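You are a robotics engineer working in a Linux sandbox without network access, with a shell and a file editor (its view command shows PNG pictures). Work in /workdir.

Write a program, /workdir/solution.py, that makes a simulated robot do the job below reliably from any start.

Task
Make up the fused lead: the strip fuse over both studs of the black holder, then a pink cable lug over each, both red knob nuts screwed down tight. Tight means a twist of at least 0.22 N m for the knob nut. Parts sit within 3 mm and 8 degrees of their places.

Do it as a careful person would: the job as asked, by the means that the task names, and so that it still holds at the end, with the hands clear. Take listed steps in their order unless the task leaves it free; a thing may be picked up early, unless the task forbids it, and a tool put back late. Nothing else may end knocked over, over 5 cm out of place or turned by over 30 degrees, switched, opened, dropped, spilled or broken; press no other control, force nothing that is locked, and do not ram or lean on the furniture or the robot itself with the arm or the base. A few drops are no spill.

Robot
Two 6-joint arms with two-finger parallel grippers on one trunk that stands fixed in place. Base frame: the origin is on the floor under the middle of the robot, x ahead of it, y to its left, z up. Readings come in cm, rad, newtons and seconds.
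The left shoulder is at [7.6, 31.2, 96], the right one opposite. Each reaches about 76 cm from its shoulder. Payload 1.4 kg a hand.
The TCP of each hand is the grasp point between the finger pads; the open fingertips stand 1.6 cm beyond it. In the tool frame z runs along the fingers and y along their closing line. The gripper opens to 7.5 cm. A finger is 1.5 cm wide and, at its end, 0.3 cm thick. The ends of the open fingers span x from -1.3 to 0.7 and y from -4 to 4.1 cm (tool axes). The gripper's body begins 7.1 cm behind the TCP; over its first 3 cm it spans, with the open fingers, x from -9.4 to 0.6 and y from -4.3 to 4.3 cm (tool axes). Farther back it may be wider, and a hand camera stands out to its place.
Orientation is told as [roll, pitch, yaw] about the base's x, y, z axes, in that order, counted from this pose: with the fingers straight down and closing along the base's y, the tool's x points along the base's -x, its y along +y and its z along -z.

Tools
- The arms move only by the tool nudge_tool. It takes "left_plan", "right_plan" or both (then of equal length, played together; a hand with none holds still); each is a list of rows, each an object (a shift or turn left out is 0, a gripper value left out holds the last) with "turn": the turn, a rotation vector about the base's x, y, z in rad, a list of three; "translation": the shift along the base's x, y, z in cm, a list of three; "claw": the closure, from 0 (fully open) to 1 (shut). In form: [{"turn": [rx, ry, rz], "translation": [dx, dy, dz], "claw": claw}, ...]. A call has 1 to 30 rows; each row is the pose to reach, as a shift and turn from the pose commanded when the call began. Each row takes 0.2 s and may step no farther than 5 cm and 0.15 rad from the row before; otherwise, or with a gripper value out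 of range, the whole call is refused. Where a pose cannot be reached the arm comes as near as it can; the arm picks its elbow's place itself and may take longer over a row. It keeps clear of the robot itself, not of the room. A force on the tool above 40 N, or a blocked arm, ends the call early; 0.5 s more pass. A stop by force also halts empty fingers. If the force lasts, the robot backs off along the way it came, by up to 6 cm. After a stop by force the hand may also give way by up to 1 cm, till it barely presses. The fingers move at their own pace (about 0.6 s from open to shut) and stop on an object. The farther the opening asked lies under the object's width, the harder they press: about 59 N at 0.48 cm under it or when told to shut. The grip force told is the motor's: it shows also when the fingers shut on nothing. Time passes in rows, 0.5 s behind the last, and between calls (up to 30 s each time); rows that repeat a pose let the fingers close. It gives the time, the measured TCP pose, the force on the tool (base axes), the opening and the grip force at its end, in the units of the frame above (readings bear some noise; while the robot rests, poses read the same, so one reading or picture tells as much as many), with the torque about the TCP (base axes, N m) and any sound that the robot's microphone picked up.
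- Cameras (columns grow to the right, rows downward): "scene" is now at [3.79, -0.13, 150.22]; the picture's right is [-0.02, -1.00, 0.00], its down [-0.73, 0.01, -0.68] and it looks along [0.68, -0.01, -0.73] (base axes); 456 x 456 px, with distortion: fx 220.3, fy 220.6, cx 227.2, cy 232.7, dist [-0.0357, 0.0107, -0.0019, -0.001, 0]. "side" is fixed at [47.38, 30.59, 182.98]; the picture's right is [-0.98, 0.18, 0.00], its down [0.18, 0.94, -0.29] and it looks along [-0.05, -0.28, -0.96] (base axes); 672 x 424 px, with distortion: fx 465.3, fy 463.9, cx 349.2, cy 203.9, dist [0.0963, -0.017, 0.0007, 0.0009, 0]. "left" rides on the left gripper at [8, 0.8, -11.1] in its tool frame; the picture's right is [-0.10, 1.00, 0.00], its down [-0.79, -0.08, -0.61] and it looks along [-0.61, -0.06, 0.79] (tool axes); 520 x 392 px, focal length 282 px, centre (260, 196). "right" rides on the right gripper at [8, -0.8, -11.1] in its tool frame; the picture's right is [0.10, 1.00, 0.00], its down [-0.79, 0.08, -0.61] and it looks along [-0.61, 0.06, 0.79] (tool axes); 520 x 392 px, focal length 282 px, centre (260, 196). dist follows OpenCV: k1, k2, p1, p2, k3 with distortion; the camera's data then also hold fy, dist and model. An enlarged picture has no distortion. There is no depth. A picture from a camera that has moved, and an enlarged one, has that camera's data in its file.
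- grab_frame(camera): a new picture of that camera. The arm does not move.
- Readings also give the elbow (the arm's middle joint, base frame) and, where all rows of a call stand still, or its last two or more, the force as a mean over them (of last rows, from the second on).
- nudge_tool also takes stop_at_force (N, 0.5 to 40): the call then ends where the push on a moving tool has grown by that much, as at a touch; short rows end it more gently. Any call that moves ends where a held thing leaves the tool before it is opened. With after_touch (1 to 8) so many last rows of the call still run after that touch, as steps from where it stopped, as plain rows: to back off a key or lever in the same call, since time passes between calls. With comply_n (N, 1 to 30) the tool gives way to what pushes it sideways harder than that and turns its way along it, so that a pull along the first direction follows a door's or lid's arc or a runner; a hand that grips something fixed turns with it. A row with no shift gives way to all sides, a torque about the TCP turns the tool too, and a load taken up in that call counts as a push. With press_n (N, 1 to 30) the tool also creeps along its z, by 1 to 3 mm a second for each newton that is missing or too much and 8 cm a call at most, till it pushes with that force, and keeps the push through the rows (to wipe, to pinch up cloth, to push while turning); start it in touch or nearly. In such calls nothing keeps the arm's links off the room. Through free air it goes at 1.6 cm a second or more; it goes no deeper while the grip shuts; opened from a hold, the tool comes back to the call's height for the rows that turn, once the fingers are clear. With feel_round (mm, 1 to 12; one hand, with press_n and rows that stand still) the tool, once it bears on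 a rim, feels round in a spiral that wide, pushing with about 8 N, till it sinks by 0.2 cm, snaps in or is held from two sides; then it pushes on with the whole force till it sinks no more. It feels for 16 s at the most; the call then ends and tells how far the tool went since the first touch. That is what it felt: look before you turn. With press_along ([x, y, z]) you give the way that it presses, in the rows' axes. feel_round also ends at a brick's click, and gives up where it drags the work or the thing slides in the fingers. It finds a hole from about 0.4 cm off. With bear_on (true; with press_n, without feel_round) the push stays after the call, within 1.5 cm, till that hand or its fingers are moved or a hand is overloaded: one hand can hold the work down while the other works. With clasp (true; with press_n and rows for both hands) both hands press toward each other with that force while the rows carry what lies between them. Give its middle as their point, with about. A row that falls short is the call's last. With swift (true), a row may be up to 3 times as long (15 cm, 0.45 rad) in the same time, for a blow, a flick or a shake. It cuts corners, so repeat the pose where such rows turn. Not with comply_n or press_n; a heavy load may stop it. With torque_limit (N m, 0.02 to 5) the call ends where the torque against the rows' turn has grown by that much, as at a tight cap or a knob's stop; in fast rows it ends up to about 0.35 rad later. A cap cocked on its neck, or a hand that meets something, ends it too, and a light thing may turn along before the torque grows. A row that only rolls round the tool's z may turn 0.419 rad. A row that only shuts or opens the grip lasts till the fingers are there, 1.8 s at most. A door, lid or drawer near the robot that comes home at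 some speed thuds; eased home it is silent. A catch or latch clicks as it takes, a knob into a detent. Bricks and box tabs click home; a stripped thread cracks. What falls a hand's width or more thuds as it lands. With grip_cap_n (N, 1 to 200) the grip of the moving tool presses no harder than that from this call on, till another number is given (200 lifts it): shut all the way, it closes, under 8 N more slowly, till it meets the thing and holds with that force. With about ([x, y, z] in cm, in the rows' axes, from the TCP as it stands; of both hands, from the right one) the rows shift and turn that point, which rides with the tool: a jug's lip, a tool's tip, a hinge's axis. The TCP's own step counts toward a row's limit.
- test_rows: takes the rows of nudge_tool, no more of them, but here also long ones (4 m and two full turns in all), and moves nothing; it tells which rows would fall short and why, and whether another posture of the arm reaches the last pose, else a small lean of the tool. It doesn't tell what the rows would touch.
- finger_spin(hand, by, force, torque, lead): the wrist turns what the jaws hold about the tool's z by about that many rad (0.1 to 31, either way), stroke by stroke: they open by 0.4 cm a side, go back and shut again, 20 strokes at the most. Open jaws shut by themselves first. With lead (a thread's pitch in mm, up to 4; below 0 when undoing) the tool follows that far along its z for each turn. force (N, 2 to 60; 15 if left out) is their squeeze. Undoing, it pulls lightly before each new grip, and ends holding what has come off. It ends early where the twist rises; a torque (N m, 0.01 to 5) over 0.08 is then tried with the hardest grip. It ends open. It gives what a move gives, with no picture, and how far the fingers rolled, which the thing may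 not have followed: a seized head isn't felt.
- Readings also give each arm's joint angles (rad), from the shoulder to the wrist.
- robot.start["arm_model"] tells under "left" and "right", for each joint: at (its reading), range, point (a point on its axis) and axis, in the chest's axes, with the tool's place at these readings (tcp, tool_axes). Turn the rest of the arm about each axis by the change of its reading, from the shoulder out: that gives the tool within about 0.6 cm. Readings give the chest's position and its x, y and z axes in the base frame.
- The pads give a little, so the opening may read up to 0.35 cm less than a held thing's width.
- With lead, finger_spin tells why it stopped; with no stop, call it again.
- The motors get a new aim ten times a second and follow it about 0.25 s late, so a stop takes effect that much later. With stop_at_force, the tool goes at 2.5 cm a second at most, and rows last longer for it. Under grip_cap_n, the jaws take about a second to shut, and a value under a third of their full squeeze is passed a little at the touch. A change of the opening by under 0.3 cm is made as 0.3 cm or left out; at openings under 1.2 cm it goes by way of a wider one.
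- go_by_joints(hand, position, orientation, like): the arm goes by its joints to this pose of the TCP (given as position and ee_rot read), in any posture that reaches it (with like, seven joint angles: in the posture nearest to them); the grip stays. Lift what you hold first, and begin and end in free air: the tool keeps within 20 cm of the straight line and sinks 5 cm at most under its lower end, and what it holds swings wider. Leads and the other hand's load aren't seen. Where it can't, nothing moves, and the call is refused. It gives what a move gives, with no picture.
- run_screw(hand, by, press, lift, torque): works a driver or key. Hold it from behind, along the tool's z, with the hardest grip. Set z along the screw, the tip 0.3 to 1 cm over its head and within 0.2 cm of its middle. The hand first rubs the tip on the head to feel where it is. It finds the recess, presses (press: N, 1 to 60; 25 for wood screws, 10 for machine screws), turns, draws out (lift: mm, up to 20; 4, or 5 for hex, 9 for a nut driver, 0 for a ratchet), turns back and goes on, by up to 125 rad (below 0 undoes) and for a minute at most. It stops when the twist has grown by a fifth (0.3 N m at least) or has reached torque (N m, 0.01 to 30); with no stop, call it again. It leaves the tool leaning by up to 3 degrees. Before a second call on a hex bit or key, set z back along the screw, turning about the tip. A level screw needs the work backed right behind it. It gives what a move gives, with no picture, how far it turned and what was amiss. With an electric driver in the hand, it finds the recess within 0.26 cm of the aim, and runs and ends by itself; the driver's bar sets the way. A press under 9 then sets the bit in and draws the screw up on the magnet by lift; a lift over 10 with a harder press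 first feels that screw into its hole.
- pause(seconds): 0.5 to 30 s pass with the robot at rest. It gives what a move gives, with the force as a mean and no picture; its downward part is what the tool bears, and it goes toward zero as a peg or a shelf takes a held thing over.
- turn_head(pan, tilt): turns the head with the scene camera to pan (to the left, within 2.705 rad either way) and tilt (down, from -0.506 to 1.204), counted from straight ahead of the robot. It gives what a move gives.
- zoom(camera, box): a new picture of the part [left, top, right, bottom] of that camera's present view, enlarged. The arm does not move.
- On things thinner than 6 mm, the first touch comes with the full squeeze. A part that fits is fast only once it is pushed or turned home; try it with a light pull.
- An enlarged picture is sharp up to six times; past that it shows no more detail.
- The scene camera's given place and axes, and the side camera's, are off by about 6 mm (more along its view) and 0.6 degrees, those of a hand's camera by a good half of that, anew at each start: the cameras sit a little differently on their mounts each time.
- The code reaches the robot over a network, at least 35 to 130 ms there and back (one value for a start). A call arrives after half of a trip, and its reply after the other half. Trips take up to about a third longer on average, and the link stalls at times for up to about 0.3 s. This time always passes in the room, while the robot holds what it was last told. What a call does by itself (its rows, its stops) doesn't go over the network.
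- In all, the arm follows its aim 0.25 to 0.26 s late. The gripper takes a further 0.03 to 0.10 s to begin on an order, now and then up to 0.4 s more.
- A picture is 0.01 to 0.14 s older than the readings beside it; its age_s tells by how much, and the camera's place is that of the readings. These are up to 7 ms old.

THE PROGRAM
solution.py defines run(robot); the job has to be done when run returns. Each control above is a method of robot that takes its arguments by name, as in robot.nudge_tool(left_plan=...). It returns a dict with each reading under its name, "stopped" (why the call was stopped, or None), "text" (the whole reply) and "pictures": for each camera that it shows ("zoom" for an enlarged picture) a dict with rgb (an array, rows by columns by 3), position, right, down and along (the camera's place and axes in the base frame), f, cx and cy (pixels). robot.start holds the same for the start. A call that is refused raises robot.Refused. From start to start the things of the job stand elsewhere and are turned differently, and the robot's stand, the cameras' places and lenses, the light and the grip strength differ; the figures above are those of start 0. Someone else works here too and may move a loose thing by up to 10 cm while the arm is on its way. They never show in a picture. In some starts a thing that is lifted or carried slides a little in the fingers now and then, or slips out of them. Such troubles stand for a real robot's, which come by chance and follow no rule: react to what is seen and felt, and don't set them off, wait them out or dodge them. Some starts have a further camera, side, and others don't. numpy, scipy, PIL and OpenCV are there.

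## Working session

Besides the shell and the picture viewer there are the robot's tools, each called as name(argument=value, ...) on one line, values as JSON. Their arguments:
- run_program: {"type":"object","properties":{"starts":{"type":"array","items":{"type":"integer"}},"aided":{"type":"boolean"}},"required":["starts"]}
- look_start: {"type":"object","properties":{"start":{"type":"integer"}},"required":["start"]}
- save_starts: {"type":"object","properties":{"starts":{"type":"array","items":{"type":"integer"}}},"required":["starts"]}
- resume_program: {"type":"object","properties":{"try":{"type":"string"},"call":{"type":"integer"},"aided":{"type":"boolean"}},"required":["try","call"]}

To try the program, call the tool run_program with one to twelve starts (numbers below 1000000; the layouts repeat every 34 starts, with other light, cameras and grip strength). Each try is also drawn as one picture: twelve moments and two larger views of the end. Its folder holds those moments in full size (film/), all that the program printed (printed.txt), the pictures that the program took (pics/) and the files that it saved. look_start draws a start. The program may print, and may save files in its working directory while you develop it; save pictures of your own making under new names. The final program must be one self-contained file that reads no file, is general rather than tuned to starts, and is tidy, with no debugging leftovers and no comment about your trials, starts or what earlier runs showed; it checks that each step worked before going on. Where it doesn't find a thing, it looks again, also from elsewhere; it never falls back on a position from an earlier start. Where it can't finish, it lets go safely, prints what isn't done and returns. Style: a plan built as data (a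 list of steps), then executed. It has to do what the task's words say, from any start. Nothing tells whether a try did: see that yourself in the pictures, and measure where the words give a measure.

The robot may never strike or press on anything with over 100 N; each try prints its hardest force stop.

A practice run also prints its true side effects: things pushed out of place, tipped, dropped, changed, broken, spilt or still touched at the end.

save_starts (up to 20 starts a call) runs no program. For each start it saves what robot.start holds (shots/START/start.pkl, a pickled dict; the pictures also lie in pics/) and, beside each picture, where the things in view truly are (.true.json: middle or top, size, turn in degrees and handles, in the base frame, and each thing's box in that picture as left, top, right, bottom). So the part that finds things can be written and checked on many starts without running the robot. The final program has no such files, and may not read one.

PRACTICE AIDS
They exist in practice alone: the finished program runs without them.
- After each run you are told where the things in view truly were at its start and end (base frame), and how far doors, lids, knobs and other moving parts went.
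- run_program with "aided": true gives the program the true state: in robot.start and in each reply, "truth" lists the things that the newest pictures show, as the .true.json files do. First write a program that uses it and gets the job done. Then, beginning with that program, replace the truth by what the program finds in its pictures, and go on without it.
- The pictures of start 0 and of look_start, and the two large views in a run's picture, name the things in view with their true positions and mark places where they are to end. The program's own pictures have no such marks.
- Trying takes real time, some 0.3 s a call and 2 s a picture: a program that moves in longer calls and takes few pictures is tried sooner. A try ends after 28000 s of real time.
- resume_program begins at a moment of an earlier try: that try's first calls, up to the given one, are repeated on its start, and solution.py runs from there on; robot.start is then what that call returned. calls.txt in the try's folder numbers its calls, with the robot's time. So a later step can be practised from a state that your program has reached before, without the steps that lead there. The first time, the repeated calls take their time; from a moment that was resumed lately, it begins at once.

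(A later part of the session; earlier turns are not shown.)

```bash
cd /workdir && mkdir -p dev && cat > dev/lay.py <<'E'
import json,glob,pickle,numpy as np
for s in range(34):
    d=pickle.load(open(f'shots/{s}/start.pkl','rb'))
    things={}
    for f in glob.glob(f'shots/{s}/pics/*.true.json'):
        for t in json.load(open(f))['things']:
            things[(t['name'],tuple(t['centre']))]=t
    print('---',s,list(d['pictures']),d['left_position'],d['right_position'],d['chest position'],d['head pan, tilt'], np.round(d['pictures']['scene']['position'],1), round(d['pictures']['scene']['f']), d['pictures']['scene']['rgb'].shape)
    for k in sorted(things):
        t=things[k]
        if 'cable' in k[0]: print('   ',k[0],t.get('corners')[:2])
        else: print('   ',k[0],t['centre'],t.get('size'),t.get('yaw'),t.get('tilt'),t.get('foot_top_z'))
E
python3 dev/lay.py
```

```text
--- 0 ['scene', 'right', 'left', 'side'] [25.26, 47.86, 101.14] [25.09, -10.27, 101.46] [0.02, -0.0, 95.99] [-0.016, 0.817] [ 3.800e+00 -1.000e-01  1.502e+02] 220 (456, 456, 3)
    crimped ring lug [38.1, -7.9, 80.0] [5.5, 2.0, 1.3] -91.0 0 [79.4, 80.7]
    crimped ring lug [49.1, 17.7, 80.0] [5.5, 2.0, 1.3] 128.0 0 [79.4, 80.7]
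    fused lead pallet [47.0, -3.0, 79.1] [60.0, 25.0, 2.3] -90.0 0 [78.0, 80.3]
    knob nut [39.0, 9.7, 80.6] [2.9, 2.9, 2.4] 112.0 0 [79.4, 81.8]
    knob nut [59.8, 31.5, 79.2] [2.9, 2.9, 2.4] 141.0 180 [78.0, 80.4]
    short power cable [[37.8, -27.2, 79.8], [38.1, -10.7, 80.0]]
    short power cable [[47.4, 19.9, 80.0], [37.2, 32.9, 79.7]]
    strip fuse [54.5, -22.0, 80.9] [8.4, 2.3, 1.4] -90.0 0 [80.2, 81.6]
    strip fuse holder [52.5, -3.0, 81.3] [14.6, 4.4, 3.9] -90.0 0 [79.4, 83.3]
--- 1 ['scene', 'right', 'left', 'side'] [26.59, 45.91, 101.16] [25.66, -9.7, 101.4] [0.02, -0.01, 96.0] [-0.113, 1.115] [  1.8  -0.7 148. ] 229 (456, 456, 3)
    crimped ring lug [39.4, 12.6, 80.0] [5.5, 2.0, 1.3] 71.0 0 [79.4, 80.7]
    crimped ring lug [47.2, 6.0, 80.0] [5.5, 2.0, 1.3] -128.0 0 [79.4, 80.7]
    fused lead pallet [37.0, -8.0, 79.1] [60.0, 25.0, 2.3] -90.0 0 [78.0, 80.3]
    knob nut [22.6, -8.5, 79.3] [2.9, 2.9, 2.4] 94.0 90 [77.5, 81.2]
    knob nut [51.5, 18.9, 79.3] [2.9, 2.9, 2.4] -93.0 90 [77.5, 81.2]
    power board [64.9, 47.6, 82.0] [18.0, 15.6, 6.1] -87.0 0 [78.8, 85.2]
    screwdriver bit [59.5, 27.9, 80.2] None None None None
    short power cable [[45.5, 3.8, 80.0], [45.5, 3.8, 80.0]]
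    short power cable [[45.8, 30.8, 79.6], [45.8, 30.8, 79.6]]
    strip fuse [44.5, -27.0, 80.9] [8.4, 2.3, 1.4] -90.0 0 [80.2, 81.6]
    strip fuse holder [42.5, -8.0, 81.3] [14.6, 4.4, 3.9] -90.0 0 [79.4, 83.3]
    torque ring [60.0, 23.8, 80.2] None None None None
--- 2 ['scene', 'right', 'left', 'side'] [27.52, 44.49, 101.34] [29.36, -15.58, 101.5] [0.01, -0.01, 96.01] [0.119, 0.857] [  3.5   1.  149.9] 230 (456, 456, 3)
    crimped ring lug [38.8, -12.2, 80.2] [5.5, 2.0, 1.3] 144.0 3 [79.4, 81.0]
    crimped ring lug [39.4, 15.1, 80.0] [5.5, 2.0, 1.3] 35.0 0 [79.4, 80.7]
    fused lead pallet [47.0, -3.0, 79.1] [60.0, 25.0, 2.3] -90.0 0 [78.0, 80.3]
    knob nut [49.9, 11.4, 80.6] [2.9, 2.9, 2.4] 149.0 0 [79.4, 81.8]
    knob nut [61.5, -11.5, 79.3] [2.9, 2.9, 2.4] -91.0 90 [77.5, 81.2]
    short power cable [[36.5, -10.6, 80.0], [23.2, -1.1, 78.3]]
    short power cable [[55.2, 26.1, 79.8], [55.2, 26.1, 79.8]]
    strip fuse [54.5, -22.0, 80.9] [8.4, 2.3, 1.4] -90.0 0 [80.2, 81.6]
    strip fuse holder [52.5, -3.0, 81.3] [14.6, 4.4, 3.9] -90.0 0 [79.4, 83.3]
--- 3 ['scene', 'right', 'left', 'side'] [25.7, 8.59, 101.59] [28.93, -16.28, 101.43] [0.01, 0.0, 95.99] [0.003, 1.028] [  2.5   0.  148.6] 182 (456, 456, 3)
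    crimped ring lug [43.9, -20.8, 80.0] [5.5, 2.0, 1.3] 104.0 0 [79.4, 80.7]
    crimped ring lug [45.7, 15.4, 80.0] [5.5, 2.0, 1.3] -17.0 0 [79.4, 80.7]
    fused lead pallet [47.0, -3.0, 79.1] [60.0, 25.0, 2.3] -90.0 0 [78.0, 80.3]
    knob nut [32.5, 3.5, 79.3] [2.9, 2.9, 2.4] 88.0 90 [77.5, 81.2]
    knob nut [55.1, -13.8, 80.6] [2.9, 2.9, 2.4] -170.0 0 [79.4, 81.8]
    short power cable [[43.2, -18.1, 80.0], [39.1, -2.2, 79.8]]
    short power cable [[64.1, 9.8, 79.8], [48.3, 14.6, 80.0]]
    strip fuse [54.5, -22.0, 80.9] [8.4, 2.3, 1.4] -90.0 0 [80.2, 81.6]
    strip fuse holder [52.5, -3.0, 81.3] [14.6, 4.4, 3.9] -90.0 0 [79.4, 83.3]
--- 4 ['scene', 'right', 'left', 'side'] [26.04, 7.45, 101.61] [29.88, -14.45, 101.47] [0.0, -0.01, 96.0] [-0.026, 1.038] [  2.4  -0.2 148.5] 212 (456, 456, 3)
    crimped ring lug [31.4, -11.3, 80.0] [5.5, 2.0, 1.3] -96.0 0 [79.4, 80.7]
    crimped ring lug [40.5, 2.9, 80.1] [5.5, 2.0, 1.3] -122.0 0 [79.4, 80.7]
    fused lead pallet [42.0, 2.0, 79.1] [60.0, 25.0, 2.3] -90.0 0 [78.0, 80.3]
    knob nut [32.9, 11.0, 80.6] [2.9, 2.9, 2.4] 81.0 0 [79.4, 81.8]
    knob nut [54.4, -10.6, 80.6] [2.9, 2.9, 2.4] 121.0 0 [79.4, 81.8]
    short power cable [[31.1, -14.1, 80.0], [31.1, -14.1, 80.0]]
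    short power cable [[39.1, 0.5, 80.0], [39.1, 0.5, 80.0]]
    strip fuse [49.5, -17.0, 80.9] [8.4, 2.3, 1.4] -90.0 0 [80.2, 81.6]
    strip fuse holder [47.5, 2.0, 81.3] [14.6, 4.4, 3.9] -90.0 0 [79.4, 83.3]
--- 5 ['scene', 'right', 'left', 'side'] [26.15, 8.09, 101.54] [27.72, -18.39, 101.45] [0.01, -0.01, 95.98] [-0.234, 1.1] [  1.8  -1.5 148.1] 223 (456, 456, 3)
    crimped ring lug [22.9, -13.7, 79.6] [5.5, 2.0, 1.3] -65.0 35 [78.4, 80.9]
    crimped ring lug [35.1, -7.3, 80.0] [5.5, 2.0, 1.3] 89.0 0 [79.4, 80.7]
    direction switch [61.1, 14.1, 82.6] None None None None
    electric screwdriver [61.5, 13.8, 80.2] [24.0, 5.0, 4.4] -83.0 0 [78.0, 82.4]
    fused lead pallet [37.0, -8.0, 79.1] [60.0, 25.0, 2.3] -90.0 0 [78.0, 80.3]
    knob nut [30.7, -0.1, 80.6] [2.9, 2.9, 2.4] -122.0 0 [79.4, 81.8]
    knob nut [38.0, 11.1, 80.6] [2.9, 2.9, 2.4] 46.0 0 [79.4, 81.8]
    screwdriver bit [59.5, 27.9, 80.2] None None None None
    short power cable [[31.2, -31.1, 79.9], [24.1, -16.2, 79.8]]
    short power cable [[35.1, -4.5, 80.0], [35.4, 12.0, 79.8]]
    strip fuse [44.5, -27.0, 80.9] [8.4, 2.3, 1.4] -90.0 0 [80.2, 81.6]
    strip fuse holder [42.5, -8.0, 81.3] [14.6, 4.4, 3.9] -90.0 0 [79.4, 83.3]
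    torque ring [60.0, 23.8, 80.2] None None None None
--- 6 ['scene', 'right', 'left', 'side'] [27.57, 44.03, 101.3] [29.66, -14.93, 101.42] [0.01, -0.02, 96.0] [-0.113, 1.072] [  2.1  -0.8 148.3] 208 (456, 456, 3)
    air screwdriver bit [60.5, 25.1, 78.8] None None None None
    aluminium chassis plate [61.9, 45.4, 82.7] [38.1, 23.6, 9.5] -87.0 0 [78.0, 87.5]
    crimped ring lug [20.1, -12.7, 80.0] [5.5, 2.0, 1.3] 4.0 0 [79.4, 80.7]
    crimped ring lug [44.0, 2.0, 80.0] [5.5, 2.0, 1.3] 112.0 0 [79.4, 80.7]
    fused lead pallet [32.0, -8.0, 79.1] [60.0, 25.0, 2.3] -90.0 0 [78.0, 80.3]
    knob nut [34.0, 4.7, 80.6] [2.9, 2.9, 2.4] -132.0 0 [79.4, 81.8]
    knob nut [41.0, 19.3, 80.6] [2.9, 2.9, 2.4] 150.0 0 [79.4, 81.8]
    power board [59.8, 47.2, 82.2] [18.0, 15.6, 6.1] -87.0 2 [78.8, 85.5]
    screwdriver bit [54.5, 27.9, 80.2] None None None None
    screwdriver cord [63.6, -26.8, 78.5] None None None None
    short power cable [[38.8, -14.2, 83.1], [22.9, -12.5, 80.0]]
    short power cable [[42.9, 4.6, 80.0], [36.6, 19.8, 79.8]]
    strip fuse [39.5, -27.0, 80.9] [8.4, 2.3, 1.4] -90.0 0 [80.2, 81.6]
    strip fuse holder [37.5, -8.0, 81.3] [14.6, 4.4, 3.9] -90.0 0 [79.4, 83.3]
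    thermistor wire [67.6, 37.2, 83.6] None None None None
    torque ring [55.0, 23.8, 80.2] None None None None
--- 7 ['scene', 'right', 'left', 'side'] [26.8, 5.53, 101.59] [30.35, -25.16, 101.44] [0.0, -0.02, 96.01] [-0.335, 0.993] [  2.3  -2.4 148.8] 225 (456, 456, 3)
    crimped ring lug [36.7, -1.8, 80.0] [5.5, 2.0, 1.3] 10.0 0 [79.4, 80.7]
    crimped ring lug [41.6, -25.9, 80.0] [5.5, 2.0, 1.3] -40.0 0 [79.4, 80.7]
    fused lead pallet [47.0, -13.0, 79.1] [60.0, 25.0, 2.3] -90.0 0 [78.0, 80.3]
    knob nut [40.0, 3.5, 80.6] [2.9, 2.9, 2.4] -8.0 0 [79.4, 81.8]
    knob nut [42.2, -9.5, 80.6] [2.9, 2.9, 2.4] -130.0 0 [79.4, 81.8]
    short power cable [[55.7, 1.6, 79.8], [55.7, 1.6, 79.8]]
    short power cable [[56.3, -38.3, 79.8], [43.7, -27.6, 80.0]]
    strip fuse [54.5, -32.0, 80.9] [8.4, 2.3, 1.4] -90.0 0 [80.2, 81.6]
    strip fuse holder [52.5, -13.0, 81.3] [14.6, 4.4, 3.9] -90.0 0 [79.4, 83.3]
--- 8 ['scene', 'right', 'left', 'side'] [28.31, 17.53, 101.54] [39.72, -30.04, 88.38] [0.02, -0.0, 96.01] [0.007, 1.094] [  2.    0.  148.1] 204 (456, 456, 3)
    crimped ring lug [25.1, 2.8, 80.1] [5.5, 2.0, 1.3] 29.0 0 [79.4, 80.7]
    crimped ring lug [50.2, 24.1, 80.0] [5.5, 2.0, 1.3] 150.0 0 [79.4, 80.7]
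    direction switch [61.1, 24.1, 82.6] None None None None
    electric screwdriver [61.5, 23.8, 80.2] [24.0, 5.0, 4.4] -83.0 0 [78.0, 82.4]
    fused lead pallet [37.0, 2.0, 79.1] [60.0, 25.0, 2.3] -90.0 0 [78.0, 80.3]
    knob nut [30.6, 18.7, 80.6] [2.9, 2.9, 2.4] 52.0 0 [79.4, 81.8]
    knob nut [36.9, 26.9, 80.6] [2.9, 2.9, 2.4] 136.0 0 [79.4, 81.8]
    screwdriver bit [59.5, 37.9, 80.2] None None None None
    screwdriver cord [68.6, -16.8, 78.5] None None None None
    screwdriver trigger [63.1, 28.7, 80.2] None None None None
    short power cable [[29.6, 18.2, 79.8], [29.6, 18.2, 79.8]]
    short power cable [[47.8, 25.5, 80.0], [33.5, 33.6, 79.8]]
    strip fuse [44.5, -17.0, 80.9] [8.4, 2.3, 1.4] -90.0 0 [80.2, 81.6]
    strip fuse holder [42.5, 2.0, 81.3] [14.6, 4.4, 3.9] -90.0 0 [79.4, 83.3]
    torque ring [60.0, 33.8, 80.2] None None None None
--- 9 ['scene', 'right', 'left', 'side'] [26.62, 5.33, 101.64] [28.11, -17.83, 101.43] [0.0, 0.01, 95.98] [-0.284, 1.082] [  1.8  -1.9 148.2] 191 (456, 456, 3)
    crimped ring lug [36.8, -33.4, 80.0] [5.5, 2.0, 1.3] 113.0 0 [79.4, 80.7]
    crimped ring lug [40.0, 13.5, 80.0] [5.5, 2.0, 1.3] 54.0 0 [79.4, 80.7]
    electric screwdriver [61.5, 13.8, 80.2] [24.0, 5.0, 4.4] -83.0 0 [78.0, 82.4]
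    fused lead pallet [37.0, -8.0, 79.1] [60.0, 25.0, 2.3] -90.0 0 [78.0, 80.3]
    knob nut [34.2, 14.7, 80.6] [2.9, 2.9, 2.4] 146.0 0 [79.4, 81.8]
    knob nut [48.4, -9.1, 80.6] [2.9, 2.9, 2.4] -14.0 0 [79.4, 81.8]
    screwdriver trigger [63.1, 18.7, 80.2] None None None None
    short power cable [[35.7, -30.8, 80.0], [29.3, -15.6, 79.8]]
    short power cable [[51.3, 29.0, 79.7], [51.3, 29.0, 79.7]]
    strip fuse [44.5, -27.0, 80.9] [8.4, 2.3, 1.4] -90.0 0 [80.2, 81.6]
    strip fuse holder [42.5, -8.0, 81.3] [14.6, 4.4, 3.9] -90.0 0 [79.4, 83.3]
    torque ring [60.0, 23.8, 80.2] None None None None
--- 10 ['scene', 'right', 'left', 'side'] [25.43, 9.94, 101.52] [30.54, -30.03, 101.21] [0.0, -0.01, 96.0] [-0.171, 1.15] [  1.5  -1.1 147.8] 249 (456, 456, 3)
    crimped ring lug [27.7, -4.4, 80.1] [5.5, 2.0, 1.3] -2.0 1 [79.4, 80.7]
    crimped ring lug [42.9, 10.0, 80.0] [5.5, 2.0, 1.3] 113.0 0 [79.4, 80.7]
    direction switch [56.1, 19.1, 82.6] None None None None
    electric screwdriver [56.5, 18.8, 80.2] [24.0, 5.0, 4.4] -83.0 0 [78.0, 82.4]
    fused lead pallet [32.0, -3.0, 79.1] [60.0, 25.0, 2.3] -90.0 0 [78.0, 80.3]
    knob nut [17.5, -10.8, 79.3] [2.9, 2.9, 2.4] 95.0 90 [77.5, 81.2]
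    knob nut [29.7, 11.9, 80.6] [2.9, 2.9, 2.4] 153.0 0 [79.4, 81.8]
    screwdriver bit [54.5, 32.9, 80.2] None None None None
    screwdriver cord [63.6, -21.8, 78.5] None None None None
    screwdriver trigger [58.1, 23.7, 80.2] None None None None
    short power cable [[32.0, -18.8, 79.8], [32.4, -4.8, 80.0]]
    short power cable [[41.8, 12.6, 80.0], [35.3, 27.7, 79.8]]
    strip fuse [39.5, -22.0, 80.9] [8.4, 2.3, 1.4] -90.0 0 [80.2, 81.6]
    strip fuse holder [37.5, -3.0, 81.3] [14.6, 4.4, 3.9] -90.0 0 [79.4, 83.3]
    torque ring [55.0, 28.8, 80.2] None None None None
--- 11 ['scene', 'right', 'left', 'side'] [30.59, 29.73, 101.03] [28.65, -27.03, 101.4] [-0.02, -0.02, 96.02] [-0.471, 1.018] [  1.8  -3.2 148.7] 249 (456, 456, 3)
    crimped ring lug [30.2, -2.9, 80.0] [5.5, 2.0, 1.3] 79.0 0 [79.4, 80.7]
    crimped ring lug [41.3, -17.7, 80.0] [5.5, 2.0, 1.3] -103.0 0 [79.4, 80.7]
    direction switch [66.1, 14.1, 82.6] None None None None
    electric screwdriver [66.5, 13.8, 80.2] [24.0, 5.0, 4.4] -83.0 0 [78.0, 82.4]
    fused lead pallet [42.0, -8.0, 79.1] [60.0, 25.0, 2.3] -90.0 0 [78.0, 80.3]
    knob nut [35.1, -8.5, 80.6] [2.9, 2.9, 2.4] -9.0 0 [79.4, 81.8]
    knob nut [35.9, -21.0, 80.6] [2.9, 2.9, 2.4] -156.0 0 [79.4, 81.8]
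    screwdriver bit [64.5, 27.9, 80.2] None None None None
    screwdriver trigger [68.1, 18.7, 80.2] None None None None
    short power cable [[34.0, 16.0, 79.8], [34.0, 16.0, 79.8]]
    short power cable [[40.7, -20.4, 80.0], [40.7, -20.4, 80.0]]
    strip fuse [49.5, -27.0, 80.9] [8.4, 2.3, 1.4] -90.0 0 [80.2, 81.6]
    strip fuse holder [47.5, -8.0, 81.3] [14.6, 4.4, 3.9] -90.0 0 [79.4, 83.3]
    torque ring [65.0, 23.8, 80.2] None None None None
--- 12 ['scene', 'right', 'left', 'side'] [30.51, 30.18, 101.1] [27.48, -18.93, 101.36] [-0.0, 0.01, 96.01] [-0.26, 1.148] [  1.4  -1.6 147.8] 228 (456, 456, 3)
    air screwdriver bit [60.5, 25.1, 78.8] None None None None
    aluminium chassis plate [62.0, 45.5, 82.7] [38.1, 23.6, 9.5] -87.0 0 [78.0, 87.5]
    crimped ring lug [25.7, 0.4, 80.7] [5.5, 2.0, 1.3] -11.0 69 [79.3, 82.1]
    crimped ring lug [33.3, -30.0, 80.0] [5.5, 2.0, 1.3] -39.0 0 [79.4, 80.7]
    electric screwdriver [56.5, 13.8, 80.2] [24.0, 5.0, 4.4] -83.0 0 [78.0, 82.4]
    fused lead pallet [32.0, -8.0, 79.1] [60.0, 25.0, 2.3] -90.0 0 [78.0, 80.3]
    knob nut [30.4, -8.1, 80.6] [2.9, 2.9, 2.4] -71.0 0 [79.4, 81.8]
    knob nut [41.3, 14.0, 80.6] [2.9, 2.9, 2.4] 93.0 0 [79.4, 81.8]
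    power board [59.9, 47.5, 82.0] [18.0, 15.6, 6.1] -87.0 0 [78.8, 85.2]
    screwdriver bit [54.5, 27.9, 80.2] None None None None
    screwdriver trigger [58.1, 18.7, 80.2] None None None None
    short power cable [[43.8, 4.3, 79.9], [43.8, 4.3, 79.9]]
    short power cable [[48.3, -42.1, 79.8], [35.5, -31.8, 80.0]]
    strip fuse [39.5, -27.0, 80.9] [8.4, 2.3, 1.4] -90.0 0 [80.2, 81.6]
    strip fuse holder [37.5, -8.0, 81.3] [14.6, 4.4, 3.9] -90.0 0 [79.4, 83.3]
    torque ring [55.0, 23.8, 80.2] None None None None
--- 13 ['scene', 'right', 'left', 'side'] [24.97, 47.61, 101.24] [26.41, -6.59, 101.48] [-0.02, -0.0, 95.99] [0.003, 1.031] [  2.5   0.  148.6] 178 (456, 456, 3)
    crimped ring lug [48.6, 23.7, 80.2] [5.5, 2.0, 1.3] 48.0 4 [79.4, 81.0]
    crimped ring lug [55.9, 1.5, 79.6] [5.5, 2.0, 1.3] -109.0 3 [78.8, 80.4]
    fused lead pallet [42.0, -3.0, 79.1] [60.0, 25.0, 2.3] -90.0 0 [78.0, 80.3]
    knob nut [33.2, 6.5, 80.6] [2.9, 2.9, 2.4] 62.0 0 [79.4, 81.8]
    knob nut [41.1, 13.3, 80.6] [2.9, 2.9, 2.4] -179.0 0 [79.4, 81.8]
    short power cable [[55.0, -1.1, 79.8], [55.0, -1.1, 79.8]]
    short power cable [[61.4, 38.0, 78.6], [61.4, 38.0, 78.6]]
    strip fuse [49.5, -22.0, 80.9] [8.4, 2.3, 1.4] -90.0 0 [80.2, 81.6]
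    strip fuse holder [47.5, -3.0, 81.3] [14.6, 4.4, 3.9] -90.0 0 [79.4, 83.3]
--- 14 ['scene', 'right', 'left', 'side'] [26.19, 7.1, 101.54] [28.78, -16.6, 101.43] [0.01, 0.0, 96.0] [-0.017, 1.141] [ 1.700e+00 -1.000e-01  1.478e+02] 189 (456, 456, 3)
    crimped ring lug [20.4, -6.2, 80.0] [5.5, 2.0, 1.3] 92.0 0 [79.4, 80.7]
    crimped ring lug [47.9, 22.7, 78.7] [5.5, 2.0, 1.3] -90.0 116 [77.4, 80.0]
    direction switch [56.1, 19.1, 82.6] None None None None
    electric screwdriver [56.5, 18.8, 80.2] [24.0, 5.0, 4.4] -83.0 0 [78.0, 82.4]
    fused lead pallet [32.0, -3.0, 79.1] [60.0, 25.0, 2.3] -90.0 0 [78.0, 80.3]
    knob nut [29.5, 16.1, 80.6] [2.9, 2.9, 2.4] -106.0 0 [79.4, 81.8]
    knob nut [30.7, -17.3, 80.6] [2.9, 2.9, 2.4] -20.0 0 [79.4, 81.8]
    screwdriver bit [54.5, 32.9, 80.2] None None None None
    screwdriver cord [63.6, -21.8, 78.5] None None None None
    screwdriver trigger [58.1, 23.7, 80.2] None None None None
    short power cable [[20.3, -3.4, 80.0], [19.6, 13.1, 79.8]]
    short power cable [[48.1, 3.5, 78.4], [47.9, 20.0, 78.6]]
< truncated lines 195-250 >
...tric screwdriver [56.5, 18.8, 80.2] [24.0, 5.0, 4.4] -83.0 0 [78.0, 82.4]
    fused lead pallet [32.0, -3.0, 79.1] [60.0, 25.0, 2.3] -90.0 0 [78.0, 80.3]
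    knob nut [19.8, 2.1, 80.6] [2.9, 2.9, 2.4] -117.0 0 [79.4, 81.8]
    knob nut [32.0, -20.5, 80.6] [2.9, 2.9, 2.4] -168.0 0 [79.4, 81.8]
    screwdriver bit [54.5, 32.9, 80.2] None None None None
    screwdriver cord [63.6, -21.8, 78.5] None None None None
    screwdriver trigger [58.1, 23.7, 80.2] None None None None
    short power cable [[38.5, 34.6, 79.7], [38.5, 34.6, 79.7]]
    short power cable [[51.5, 6.2, 79.7], [51.5, 6.2, 79.7]]
    strip fuse [39.5, -22.0, 80.9] [8.4, 2.3, 1.4] -90.0 0 [80.2, 81.6]
    strip fuse holder [37.5, -3.0, 81.3] [14.6, 4.4, 3.9] -90.0 0 [79.4, 83.3]
    torque ring [55.0, 28.8, 80.2] None None None None
--- 20 ['scene', 'right', 'left', 'side'] [29.14, 16.44, 101.44] [26.14, -6.95, 101.52] [-0.0, -0.01, 96.01] [0.183, 1.154] [  1.5   1.1 147.8] 205 (456, 456, 3)
    crimped ring lug [20.0, -3.7, 80.0] [5.5, 2.0, 1.3] -79.0 0 [79.4, 80.7]
    crimped ring lug [43.1, 13.9, 80.0] [5.5, 2.0, 1.3] 104.0 0 [79.4, 80.7]
    direction switch [56.1, 29.1, 82.6] None None None None
    electric screwdriver [56.5, 28.8, 80.2] [24.0, 5.0, 4.4] -83.0 0 [78.0, 82.4]
    fused lead pallet [32.0, 7.0, 79.1] [60.0, 25.0, 2.3] -90.0 0 [78.0, 80.3]
    knob nut [30.1, 28.4, 80.6] [2.9, 2.9, 2.4] 92.0 0 [79.4, 81.8]
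    knob nut [44.3, -0.8, 80.6] [2.9, 2.9, 2.4] -58.0 0 [79.4, 81.8]
    screwdriver bit [54.5, 42.9, 80.2] None None None None
    screwdriver cord [63.6, -11.8, 78.5] None None None None
    screwdriver trigger [58.1, 33.7, 80.2] None None None None
    short power cable [[23.7, -22.6, 79.8], [20.5, -6.4, 80.0]]
    short power cable [[42.4, 16.6, 80.0], [38.4, 32.6, 79.8]]
    strip fuse [39.5, -12.0, 80.9] [8.4, 2.3, 1.4] -90.0 0 [80.2, 81.6]
    strip fuse holder [37.5, 7.0, 81.3] [14.6, 4.4, 3.9] -90.0 0 [79.4, 83.3]
    torque ring [55.0, 38.8, 80.2] None None None None
--- 21 ['scene', 'right', 'left', 'side'] [27.29, 45.04, 100.98] [29.95, -14.46, 101.45] [-0.01, -0.01, 96.01] [-0.176, 0.997] [  2.6  -1.3 148.8] 245 (456, 456, 3)
    crimped ring lug [44.5, 10.4, 80.0] [5.5, 2.0, 1.3] -175.0 0 [79.4, 80.7]
    crimped ring lug [44.8, -5.3, 80.0] [5.5, 2.0, 1.3] -141.0 0 [79.4, 80.7]
    fused lead pallet [47.0, -13.0, 79.1] [60.0, 25.0, 2.3] -90.0 0 [78.0, 80.3]
    knob nut [51.6, 12.5, 80.6] [2.9, 2.9, 2.4] 171.0 0 [79.4, 81.8]
    knob nut [57.3, 9.7, 80.6] [2.9, 2.9, 2.4] 142.0 0 [79.4, 81.8]
    short power cable [[41.7, 10.1, 80.1], [41.7, 10.1, 80.1]]
    short power cable [[42.7, -7.0, 80.0], [42.7, -7.0, 80.0]]
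    strip fuse [54.5, -32.0, 80.9] [8.4, 2.3, 1.4] -90.0 0 [80.2, 81.6]
    strip fuse holder [52.5, -13.0, 81.3] [14.6, 4.4, 3.9] -90.0 0 [79.4, 83.3]
--- 22 ['scene', 'right', 'left', 'side'] [31.4, 24.3, 101.46] [26.4, -6.18, 101.47] [0.01, 0.0, 96.0] [0.143, 0.963] [  2.8   1.1 149. ] 246 (456, 456, 3)
    crimped ring lug [33.8, 12.7, 80.0] [5.5, 2.0, 1.3] 84.0 0 [79.4, 80.7]
    crimped ring lug [54.4, 20.8, 80.1] [5.5, 2.0, 1.3] -77.0 23 [78.9, 81.4]
    electric screwdriver [66.5, 23.8, 80.2] [24.0, 5.0, 4.4] -83.0 0 [78.0, 82.4]
    fused lead pallet [42.0, 2.0, 79.1] [60.0, 25.0, 2.3] -90.0 0 [78.0, 80.3]
    knob nut [37.1, 23.7, 80.6] [2.9, 2.9, 2.4] 123.0 0 [79.4, 81.8]
    knob nut [53.1, 31.0, 80.6] [2.9, 2.9, 2.4] -122.0 0 [79.4, 81.8]
    screwdriver bit [64.5, 37.9, 80.2] None None None None
    screwdriver trigger [68.1, 28.7, 80.2] None None None None
    short power cable [[36.0, 31.9, 79.8], [36.0, 31.9, 79.8]]
    short power cable [[58.6, 2.1, 78.4], [55.1, 18.1, 79.9]]
    strip fuse [49.5, -17.0, 80.9] [8.4, 2.3, 1.4] -90.0 0 [80.2, 81.6]
    strip fuse holder [47.5, 2.0, 81.3] [14.6, 4.4, 3.9] -90.0 0 [79.4, 83.3]
    torque ring [65.0, 33.8, 80.2] None None None None
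--- 23 ['scene', 'right', 'left', 'side'] [28.67, 16.83, 101.43] [26.07, -8.56, 101.48] [0.01, -0.0, 96.0] [0.175, 1.094] [  1.9   1.1 148.1] 245 (456, 456, 3)
    crimped ring lug [30.0, -13.6, 80.0] [5.5, 2.0, 1.3] -81.0 0 [79.4, 80.7]
    crimped ring lug [33.0, 22.1, 80.0] [5.5, 2.0, 1.3] -116.0 0 [79.4, 80.7]
    direction switch [56.1, 29.1, 82.6] None None None None
    electric screwdriver [56.5, 28.8, 80.2] [24.0, 5.0, 4.4] -83.0 0 [78.0, 82.4]
    fused lead pallet [32.0, 7.0, 79.1] [60.0, 25.0, 2.3] -90.0 0 [78.0, 80.3]
    knob nut [27.6, 4.6, 80.6] [2.9, 2.9, 2.4] 53.0 0 [79.4, 81.8]
    knob nut [44.0, 28.0, 80.6] [2.9, 2.9, 2.4] -34.0 0 [79.4, 81.8]
    screwdriver bit [54.5, 42.9, 80.2] None None None None
    screwdriver cord [63.6, -11.8, 78.5] None None None None
    screwdriver trigger [58.1, 33.7, 80.2] None None None None
    short power cable [[31.8, 19.7, 80.0], [31.8, 19.7, 80.0]]
    short power cable [[33.1, -32.6, 79.6], [30.5, -16.4, 80.1]]
    strip fuse [39.5, -12.0, 80.9] [8.4, 2.3, 1.4] -90.0 0 [80.2, 81.6]
    strip fuse holder [37.5, 7.0, 81.3] [14.6, 4.4, 3.9] -90.0 0 [79.4, 83.3]
    torque ring [55.0, 38.8, 80.2] None None None None
--- 24 ['scene', 'right', 'left', 'side'] [25.1, 10.7, 101.46] [30.41, -13.25, 101.44] [0.0, 0.01, 96.0] [-0.002, 1.103] [  2.   -0.  148.1] 212 (456, 456, 3)
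    crimped ring lug [32.9, -16.2, 80.0] [5.5, 2.0, 1.3] 30.0 0 [79.4, 80.7]
    crimped ring lug [36.7, 3.0, 80.0] [5.5, 2.0, 1.3] 90.0 0 [79.4, 80.7]
    direction switch [61.1, 24.1, 82.6] None None None None
    electric screwdriver [61.5, 23.8, 80.2] [24.0, 5.0, 4.4] -83.0 0 [78.0, 82.4]
    fused lead pallet [37.0, 2.0, 79.1] [60.0, 25.0, 2.3] -90.0 0 [78.0, 80.3]
    knob nut [27.1, 5.3, 80.6] [2.9, 2.9, 2.4] 32.0 0 [79.4, 81.8]
    knob nut [39.3, 20.5, 80.6] [2.9, 2.9, 2.4] -43.0 0 [79.4, 81.8]
    screwdriver cord [68.6, -16.8, 78.5] None None None None
    short power cable [[36.8, 5.8, 80.0], [36.9, 22.3, 79.8]]
    short power cable [[49.6, -6.5, 79.8], [49.6, -6.5, 79.8]]
    strip fuse [44.5, -17.0, 80.9] [8.4, 2.3, 1.4] -90.0 0 [80.2, 81.6]
    strip fuse holder [42.5, 2.0, 81.3] [14.6, 4.4, 3.9] -90.0 0 [79.4, 83.3]
--- 25 ['scene', 'right', 'left', 'side'] [25.91, 8.65, 101.47] [28.32, -17.68, 101.39] [-0.0, -0.02, 96.01] [-0.11, 1.058] [  2.2  -0.8 148.4] 199 (456, 456, 3)
    crimped ring lug [29.2, 5.7, 80.0] [5.5, 2.0, 1.3] -91.0 0 [79.4, 80.7]
    crimped ring lug [37.7, 11.5, 80.0] [5.5, 2.0, 1.3] 83.0 0 [79.4, 80.7]
    electric screwdriver [61.5, 13.8, 80.2] [24.0, 5.0, 4.4] -83.0 0 [78.0, 82.4]
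    fused lead pallet [37.0, -8.0, 79.1] [60.0, 25.0, 2.3] -90.0 0 [78.0, 80.3]
    knob nut [31.9, -14.9, 80.6] [2.9, 2.9, 2.4] -176.0 0 [79.4, 81.8]
    knob nut [51.8, -9.4, 79.2] [2.9, 2.9, 2.4] 82.0 63 [77.0, 81.4]
    screwdriver bit [59.5, 27.9, 80.2] None None None None
    screwdriver trigger [63.1, 18.7, 80.2] None None None None
    short power cable [[29.0, -13.6, 79.8], [29.1, 2.9, 80.0]]
    short power cable [[40.0, 30.6, 79.7], [40.0, 30.6, 79.7]]
    strip fuse [44.5, -27.0, 80.9] [8.4, 2.3, 1.4] -90.0 0 [80.2, 81.6]
    strip fuse holder [42.5, -8.0, 81.3] [14.6, 4.4, 3.9] -90.0 0 [79.4, 83.3]
    torque ring [60.0, 23.8, 80.2] None None None None
--- 26 ['scene', 'right', 'left', 'side'] [25.6, 46.82, 101.1] [26.86, -45.5, 101.07] [-0.0, -0.02, 96.0] [-0.01, 1.091] [ 2.000e+00 -1.000e-01  1.482e+02] 180 (456, 456, 3)
    crimped ring lug [45.6, 7.7, 80.0] [5.5, 2.0, 1.3] 114.0 0 [79.4, 80.7]
    crimped ring lug [46.6, -10.2, 80.0] [5.5, 2.0, 1.3] -152.0 0 [79.4, 80.7]
    knob nut [32.9, 16.6, 79.2] [2.9, 2.9, 2.4] -85.0 63 [77.0, 81.4]
    knob nut [49.9, 14.0, 80.6] [2.9, 2.9, 2.4] 66.0 0 [79.4, 81.8]
    short power cable [[44.1, -11.5, 80.0], [44.1, -11.5, 80.0]]
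    short power cable [[44.5, 10.2, 80.0], [37.6, 25.2, 79.8]]
    strip fuse [54.5, -17.0, 80.9] [8.4, 2.3, 1.4] -90.0 0 [80.2, 81.6]
--- 27 ['scene', 'right', 'left', 'side'] [28.01, 43.56, 101.05] [24.23, -48.65, 101.26] [-0.01, 0.0, 96.01] [-0.033, 0.993] [  2.7  -0.2 148.8] 209 (456, 456, 3)
    crimped ring lug [46.0, 7.0, 80.1] [5.5, 2.0, 1.3] -60.0 1 [79.4, 80.7]
    crimped ring lug [46.8, -13.7, 80.0] [5.5, 2.0, 1.3] -64.0 0 [79.4, 80.7]
    knob nut [37.2, -0.9, 80.6] [2.9, 2.9, 2.4] 173.0 0 [79.4, 81.8]
    knob nut [39.8, 9.8, 80.6] [2.9, 2.9, 2.4] -85.0 0 [79.4, 81.8]
    short power cable [[53.0, -31.8, 79.8], [48.0, -16.1, 80.0]]
    strip fuse [54.5, -27.0, 80.9] [8.4, 2.3, 1.4] -90.0 0 [80.2, 81.6]
--- 28 ['scene', 'right', 'left', 'side'] [30.62, 30.03, 101.16] [28.25, -27.58, 101.36] [0.02, 0.01, 96.01] [-0.145, 1.131] [  1.7  -0.9 147.9] 225 (456, 456, 3)
    air screwdriver bit [60.5, 25.1, 78.8] None None None None
    aluminium chassis plate [61.9, 45.4, 82.7] [38.1, 23.6, 9.5] -87.0 0 [78.0, 87.5]
    crimped ring lug [28.6, -14.7, 80.0] [5.5, 2.0, 1.3] -56.0 0 [79.4, 80.7]
    crimped ring lug [41.6, -36.2, 80.3] [5.5, 2.0, 1.3] -131.0 7 [79.4, 81.3]
    direction switch [56.1, 14.1, 82.6] None None None None
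    electric screwdriver [56.5, 13.8, 80.2] [24.0, 5.0, 4.4] -83.0 0 [78.0, 82.4]
    fused lead pallet [32.0, -8.0, 79.1] [60.0, 25.0, 2.3] -90.0 0 [78.0, 80.3]
    knob nut [21.3, -5.5, 80.6] [2.9, 2.9, 2.4] 19.0 0 [79.4, 81.8]
    knob nut [35.7, 16.4, 80.6] [2.9, 2.9, 2.4] -152.0 0 [79.4, 81.8]
    screwdriver bit [54.5, 27.9, 80.2] None None None None
    screwdriver trigger [58.1, 18.7, 80.2] None None None None
    short power cable [[39.8, -38.3, 80.0], [39.8, -38.3, 80.0]]
    short power cable [[38.7, -31.0, 79.8], [30.1, -16.9, 80.0]]
    strip fuse [39.5, -27.0, 80.9] [8.4, 2.3, 1.4] -90.0 0 [80.2, 81.6]
    strip fuse holder [37.5, -8.0, 81.3] [14.6, 4.4, 3.9] -90.0 0 [79.4, 83.3]
    torque ring [55.0, 23.8, 80.2] None None None None
--- 29 ['scene', 'right', 'left', 'side'] [30.59, 29.64, 101.11] [25.44, -29.87, 101.31] [0.01, -0.0, 96.0] [-0.283, 1.201] [  1.   -1.6 147.5] 212 (456, 456, 3)
    air screwdriver bit [60.5, 20.1, 78.8] None None None None
    aluminium chassis plate [62.0, 40.5, 82.7] [38.1, 23.6, 9.5] -87.0 0 [78.0, 87.5]
    crimped ring lug [26.3, -19.0, 80.0] [5.5, 2.0, 1.3] 47.0 0 [79.4, 80.7]
    crimped ring lug [33.9, -37.9, 80.1] [5.5, 2.0, 1.3] -63.0 2 [79.4, 80.9]
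    direction switch [56.1, 9.1, 82.6] None None None None
    fused lead pallet [32.0, -13.0, 79.1] [60.0, 25.0, 2.3] -90.0 0 [78.0, 80.3]
    knob nut [32.9, 12.4, 80.6] [2.9, 2.9, 2.4] -88.0 0 [79.4, 81.8]
    knob nut [43.9, -4.8, 80.6] [2.9, 2.9, 2.4] -112.0 0 [79.4, 81.8]
    power board [59.9, 42.5, 82.0] [18.0, 15.6, 6.1] -87.0 0 [78.8, 85.2]
    screwdriver bit [54.5, 22.9, 80.2] None None None None
    screwdriver trigger [58.1, 13.7, 80.2] None None None None
    short power cable [[39.6, -5.9, 83.8], [39.6, -5.9, 83.8]]
    short power cable [[42.7, -55.0, 78.6], [35.2, -40.4, 80.0]]
    strip fuse [39.5, -32.0, 80.9] [8.4, 2.3, 1.4] -90.0 0 [80.2, 81.6]
    strip fuse holder [37.5, -13.0, 81.3] [14.6, 4.4, 3.9] -90.0 0 [79.4, 83.3]
    torque ring [55.0, 18.8, 80.2] None None None None
--- 30 ['scene', 'right', 'left', 'side'] [26.32, 7.3, 101.53] [30.07, -14.7, 101.48] [-0.0, -0.01, 96.01] [-0.061, 1.101] [  2.   -0.4 148.1] 191 (456, 456, 3)
    crimped ring lug [29.1, -5.6, 80.0] [5.5, 2.0, 1.3] -77.0 0 [79.4, 80.7]
    crimped ring lug [43.4, -9.6, 80.0] [5.5, 2.0, 1.3] 161.0 0 [79.4, 80.7]
    direction switch [61.1, 24.1, 82.6] None None None None
    electric screwdriver [61.5, 23.8, 80.2] [24.0, 5.0, 4.4] -83.0 0 [78.0, 82.4]
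    fused lead pallet [37.0, 2.0, 79.1] [60.0, 25.0, 2.3] -90.0 0 [78.0, 80.3]
    knob nut [24.6, 6.2, 80.6] [2.9, 2.9, 2.4] -10.0 0 [79.4, 81.8]
    knob nut [49.4, -1.5, 80.6] [2.9, 2.9, 2.4] -125.0 0 [79.4, 81.8]
    screwdriver cord [68.6, -16.8, 78.5] None None None None
    short power cable [[33.5, -24.3, 79.8], [29.7, -8.3, 80.0]]
    short power cable [[40.8, -8.7, 80.0], [25.3, -3.3, 80.3]]
    strip fuse [44.5, -17.0, 80.9] [8.4, 2.3, 1.4] -90.0 0 [80.2, 81.6]
    strip fuse holder [42.5, 2.0, 81.3] [14.6, 4.4, 3.9] -90.0 0 [79.4, 83.3]
--- 31 ['scene', 'right', 'left', 'side'] [30.12, 14.45, 101.49] [25.24, -10.0, 101.53] [-0.0, 0.0, 96.0] [-0.021, 1.079] [  2.1  -0.2 148.2] 233 (456, 456, 3)
    air screwdriver bit [65.5, 30.1, 78.8] None None None None
    crimped ring lug [49.5, 1.4, 80.1] [5.5, 2.0, 1.3] -62.0 8 [79.1, 81.0]
    crimped ring lug [49.6, 24.0, 80.0] [5.5, 2.0, 1.3] -149.0 0 [79.4, 80.7]
    electric screwdriver [61.5, 18.8, 80.2] [24.0, 5.0, 4.4] -83.0 0 [78.0, 82.4]
    fused lead pallet [37.0, -3.0, 79.1] [60.0, 25.0, 2.3] -90.0 0 [78.0, 80.3]
    knob nut [24.6, 4.5, 80.6] [2.9, 2.9, 2.4] 89.0 0 [79.4, 81.8]
    knob nut [33.2, -5.0, 80.6] [2.9, 2.9, 2.4] 146.0 0 [79.4, 81.8]
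    screwdriver bit [59.5, 32.9, 80.2] None None None None
    screwdriver trigger [63.1, 23.7, 80.2] None None None None
    short power cable [[47.3, 22.6, 80.0], [47.3, 22.6, 80.0]]
    short power cable [[58.4, -15.7, 78.9], [50.8, -1.1, 79.9]]
    strip fuse [44.5, -22.0, 80.9] [8.4, 2.3, 1.4] -90.0 0 [80.2, 81.6]
    strip fuse holder [42.5, -3.0, 81.3] [14.6, 4.4, 3.9] -90.0 0 [79.4, 83.3]
    torque ring [60.0, 28.8, 80.2] None None None None
--- 32 ['scene', 'right', 'left', 'side'] [23.34, 48.58, 101.23] [26.73, -4.66, 101.56] [-0.01, 0.01, 96.0] [0.026, 1.051] [  2.3   0.2 148.4] 214 (456, 456, 3)
    crimped ring lug [30.8, -8.4, 80.0] [5.5, 2.0, 1.3] 78.0 0 [79.4, 80.7]
    crimped ring lug [41.2, 12.1, 80.0] [5.5, 2.0, 1.3] 37.0 0 [79.4, 80.7]
    fused lead pallet [37.0, -3.0, 79.1] [60.0, 25.0, 2.3] -90.0 0 [78.0, 80.3]
    knob nut [40.2, 31.9, 79.2] [2.9, 2.9, 2.4] -111.0 180 [78.0, 80.4]
    knob nut [49.5, 28.4, 79.2] [2.9, 2.9, 2.4] 8.0 66 [77.0, 81.4]
    screwdriver bit [59.5, 32.9, 80.2] None None None None
    short power cable [[34.9, 10.4, 79.8], [34.9, 10.4, 79.8]]
    short power cable [[56.5, 23.8, 79.7], [56.5, 23.8, 79.7]]
    strip fuse [44.5, -22.0, 80.9] [8.4, 2.3, 1.4] -90.0 0 [80.2, 81.6]
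    strip fuse holder [42.5, -3.0, 81.3] [14.6, 4.4, 3.9] -90.0 0 [79.4, 83.3]
--- 33 ['scene', 'right', 'left', 'side'] [25.33, 9.58, 101.52] [24.87, -47.77, 101.29] [-0.01, 0.01, 96.0] [0.222, 1.038] [  2.2   1.5 148.5] 179 (456, 456, 3)
    crimped ring lug [30.0, 23.5, 80.0] [5.5, 2.0, 1.3] -68.0 0 [79.4, 80.7]
    crimped ring lug [47.6, -7.9, 78.6] [5.5, 2.0, 1.3] -108.0 135 [77.2, 80.1]
    electric screwdriver [56.5, 18.8, 80.2] [24.0, 5.0, 4.4] -83.0 0 [78.0, 82.4]
    fused lead pallet [32.0, -3.0, 79.1] [60.0, 25.0, 2.3] -90.0 0 [78.0, 80.3]
    knob nut [29.0, -15.8, 80.6] [2.9, 2.9, 2.4] 100.0 0 [79.4, 81.8]
    knob nut [35.7, 8.1, 80.6] [2.9, 2.9, 2.4] 46.0 0 [79.4, 81.8]
    screwdriver trigger [58.1, 23.7, 80.2] None None None None
    short power cable [[34.2, 4.8, 80.8], [31.1, 20.9, 80.0]]
    short power cable [[46.7, -10.5, 78.9], [46.7, -10.5, 78.9]]
    strip fuse [39.5, -22.0, 80.9] [8.4, 2.3, 1.4] -90.0 0 [80.2, 81.6]
    strip fuse holder [37.5, -3.0, 81.3] [14.6, 4.4, 3.9] -90.0 0 [79.4, 83.3]
    torque ring [55.0, 28.8, 80.2] None None None None
```

```bash
cd /workdir && cat > dev/lay2.py <<'E'
import json,glob,pickle,numpy as np
for s in range(34):
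    d=pickle.load(open(f'shots/{s}/start.pkl','rb'))
    things={}
    for f in glob.glob(f'shots/{s}/pics/*.true.json'):
        for t in json.load(open(f))['things']:
            things[(t['name'],tuple(t['centre']))]=t
    o=f"{s:2d} {'S' if 'side' in d['pictures'] else '-'} "
    for k in sorted(things):
        t=things[k]
        if k[0]=='strip fuse holder': o+=f" H{t['centre'][:2]}"
    for k in sorted(things):
        t=things[k]
        if k[0] in('knob nut','crimped ring lug'): o+=f" {k[0][0]}({t['centre'][0]:.0f},{t['centre'][1]:.0f},{t['centre'][2]:.1f} y{t['yaw']:.0f} t{t['tilt']})"
    print(o)
E
python3 dev/lay2.py
cat > dev/mont.py <<'E'
import sys,cv2,numpy as np
def mont(files,out,cols,scale=1.0,labels=None):
    ims=[cv2.imread(f) if isinstance(f,str) else f for f in files]
    ims=[cv2.resize(i,None,fx=scale,fy=scale,interpolation=cv2.INTER_AREA if scale<1 else cv2.INTER_CUBIC) for i in ims]
    h=max(i.shape[0] for i in ims); w=max(i.shape[1] for i in ims)
    rows=(len(ims)+cols-1)//cols
    M=np.zeros((rows*h,cols*w,3),np.uint8)
    for k,i in enumerate(ims):
        r,c=divmod(k,cols); M[r*h:r*h+i.shape[0],c*w:c*w+i.shape[1]]=i
        l=labels[k] if labels else (files[k].split('/')[-1] if isinstance(files[k],str) else str(k))
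        cv2.putText(M,str(l),(c*w+3,r*h+14),0,0.5,(0,255,255),1)
    cv2.imwrite(out,M)
if __name__=='__main__':
    mont(sys.argv[4:],sys.argv[1],int(sys.argv[2]),float(sys.argv[3]))
E
cd dev; python3 -c "
from mont import *
mont([f'../shots/{s}/pics/000_side.png' for s in range(1,10)],'m1.png',3,1.0,list(range(1,10)))
mont([f'../shots/{s}/pics/000_scene.png' for s in range(0,12)],'m2.png',4,1.0,list(range(0,12)))
"
```

```text
 0 S  H[52.5, -3.0] c(38,-8,80.0 y-91 t0) c(49,18,80.0 y128 t0) k(39,10,80.6 y112 t0) k(60,32,79.2 y141 t180)
 1 S  H[42.5, -8.0] c(39,13,80.0 y71 t0) c(47,6,80.0 y-128 t0) k(23,-8,79.3 y94 t90) k(52,19,79.3 y-93 t90)
 2 S  H[52.5, -3.0] c(39,-12,80.2 y144 t3) c(39,15,80.0 y35 t0) k(50,11,80.6 y149 t0) k(62,-12,79.3 y-91 t90)
 3 S  H[52.5, -3.0] c(44,-21,80.0 y104 t0) c(46,15,80.0 y-17 t0) k(32,4,79.3 y88 t90) k(55,-14,80.6 y-170 t0)
 4 S  H[47.5, 2.0] c(31,-11,80.0 y-96 t0) c(40,3,80.1 y-122 t0) k(33,11,80.6 y81 t0) k(54,-11,80.6 y121 t0)
 5 S  H[42.5, -8.0] c(23,-14,79.6 y-65 t35) c(35,-7,80.0 y89 t0) k(31,-0,80.6 y-122 t0) k(38,11,80.6 y46 t0)
 6 S  H[37.5, -8.0] c(20,-13,80.0 y4 t0) c(44,2,80.0 y112 t0) k(34,5,80.6 y-132 t0) k(41,19,80.6 y150 t0)
 7 S  H[52.5, -13.0] c(37,-2,80.0 y10 t0) c(42,-26,80.0 y-40 t0) k(40,4,80.6 y-8 t0) k(42,-10,80.6 y-130 t0)
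 8 S  H[42.5, 2.0] c(25,3,80.1 y29 t0) c(50,24,80.0 y150 t0) k(31,19,80.6 y52 t0) k(37,27,80.6 y136 t0)
 9 S  H[42.5, -8.0] c(37,-33,80.0 y113 t0) c(40,14,80.0 y54 t0) k(34,15,80.6 y146 t0) k(48,-9,80.6 y-14 t0)
10 S  H[37.5, -3.0] c(28,-4,80.1 y-2 t1) c(43,10,80.0 y113 t0) k(18,-11,79.3 y95 t90) k(30,12,80.6 y153 t0)
11 S  H[47.5, -8.0] c(30,-3,80.0 y79 t0) c(41,-18,80.0 y-103 t0) k(35,-8,80.6 y-9 t0) k(36,-21,80.6 y-156 t0)
12 S  H[37.5, -8.0] c(26,0,80.7 y-11 t69) c(33,-30,80.0 y-39 t0) k(30,-8,80.6 y-71 t0) k(41,14,80.6 y93 t0)
13 S  H[47.5, -3.0] c(49,24,80.2 y48 t4) c(56,2,79.6 y-109 t3) k(33,6,80.6 y62 t0) k(41,13,80.6 y-179 t0)
14 S  H[37.5, -3.0] c(20,-6,80.0 y92 t0) c(48,23,78.7 y-90 t116) k(30,16,80.6 y-106 t0) k(31,-17,80.6 y-20 t0)
15 S  H[47.5, 2.0] c(35,12,80.0 y22 t0) c(56,13,80.0 y-166 t0) k(40,25,80.6 y-18 t0) k(52,-10,80.6 y75 t0)
16 S  H[52.5, 2.0] c(35,3,80.0 y-22 t0) c(49,26,80.0 y-124 t0) k(33,10,79.2 y30 t63) k(41,6,80.6 y23 t0)
17 S  c(32,-9,80.5 y137 t11) c(40,-15,80.0 y-148 t0) k(42,21,80.6 y58 t0) k(52,16,80.6 y139 t0)
18 S  H[37.5, 2.0] c(30,2,80.1 y55 t0) c(33,28,80.2 y126 t3) k(26,15,80.6 y-16 t0) k(32,-6,80.6 y-85 t0)
19 S  H[37.5, -3.0] c(32,8,80.2 y-14 t12) c(35,16,80.0 y80 t0) k(20,2,80.6 y-117 t0) k(32,-20,80.6 y-168 t0)
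20 S  H[37.5, 7.0] c(20,-4,80.0 y-79 t0) c(43,14,80.0 y104 t0) k(30,28,80.6 y92 t0) k(44,-1,80.6 y-58 t0)
21 S  H[52.5, -13.0] c(44,10,80.0 y-175 t0) c(45,-5,80.0 y-141 t0) k(52,12,80.6 y171 t0) k(57,10,80.6 y142 t0)
22 S  H[47.5, 2.0] c(34,13,80.0 y84 t0) c(54,21,80.1 y-77 t23) k(37,24,80.6 y123 t0) k(53,31,80.6 y-122 t0)
23 S  H[37.5, 7.0] c(30,-14,80.0 y-81 t0) c(33,22,80.0 y-116 t0) k(28,5,80.6 y53 t0) k(44,28,80.6 y-34 t0)
24 S  H[42.5, 2.0] c(33,-16,80.0 y30 t0) c(37,3,80.0 y90 t0) k(27,5,80.6 y32 t0) k(39,20,80.6 y-43 t0)
25 S  H[42.5, -8.0] c(29,6,80.0 y-91 t0) c(38,12,80.0 y83 t0) k(32,-15,80.6 y-176 t0) k(52,-9,79.2 y82 t63)
26 S  c(46,8,80.0 y114 t0) c(47,-10,80.0 y-152 t0) k(33,17,79.2 y-85 t63) k(50,14,80.6 y66 t0)
27 S  c(46,7,80.1 y-60 t1) c(47,-14,80.0 y-64 t0) k(37,-1,80.6 y173 t0) k(40,10,80.6 y-85 t0)
28 S  H[37.5, -8.0] c(29,-15,80.0 y-56 t0) c(42,-36,80.3 y-131 t7) k(21,-6,80.6 y19 t0) k(36,16,80.6 y-152 t0)
29 S  H[37.5, -13.0] c(26,-19,80.0 y47 t0) c(34,-38,80.1 y-63 t2) k(33,12,80.6 y-88 t0) k(44,-5,80.6 y-112 t0)
30 S  H[42.5, 2.0] c(29,-6,80.0 y-77 t0) c(43,-10,80.0 y161 t0) k(25,6,80.6 y-10 t0) k(49,-2,80.6 y-125 t0)
31 S  H[42.5, -3.0] c(50,1,80.1 y-62 t8) c(50,24,80.0 y-149 t0) k(25,4,80.6 y89 t0) k(33,-5,80.6 y146 t0)
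32 S  H[42.5, -3.0] c(31,-8,80.0 y78 t0) c(41,12,80.0 y37 t0) k(40,32,79.2 y-111 t180) k(50,28,79.2 y8 t66)
33 S  H[37.5, -3.0] c(30,24,80.0 y-68 t0) c(48,-8,78.6 y-108 t135) k(29,-16,80.6 y100 t0) k(36,8,80.6 y46 t0)
```

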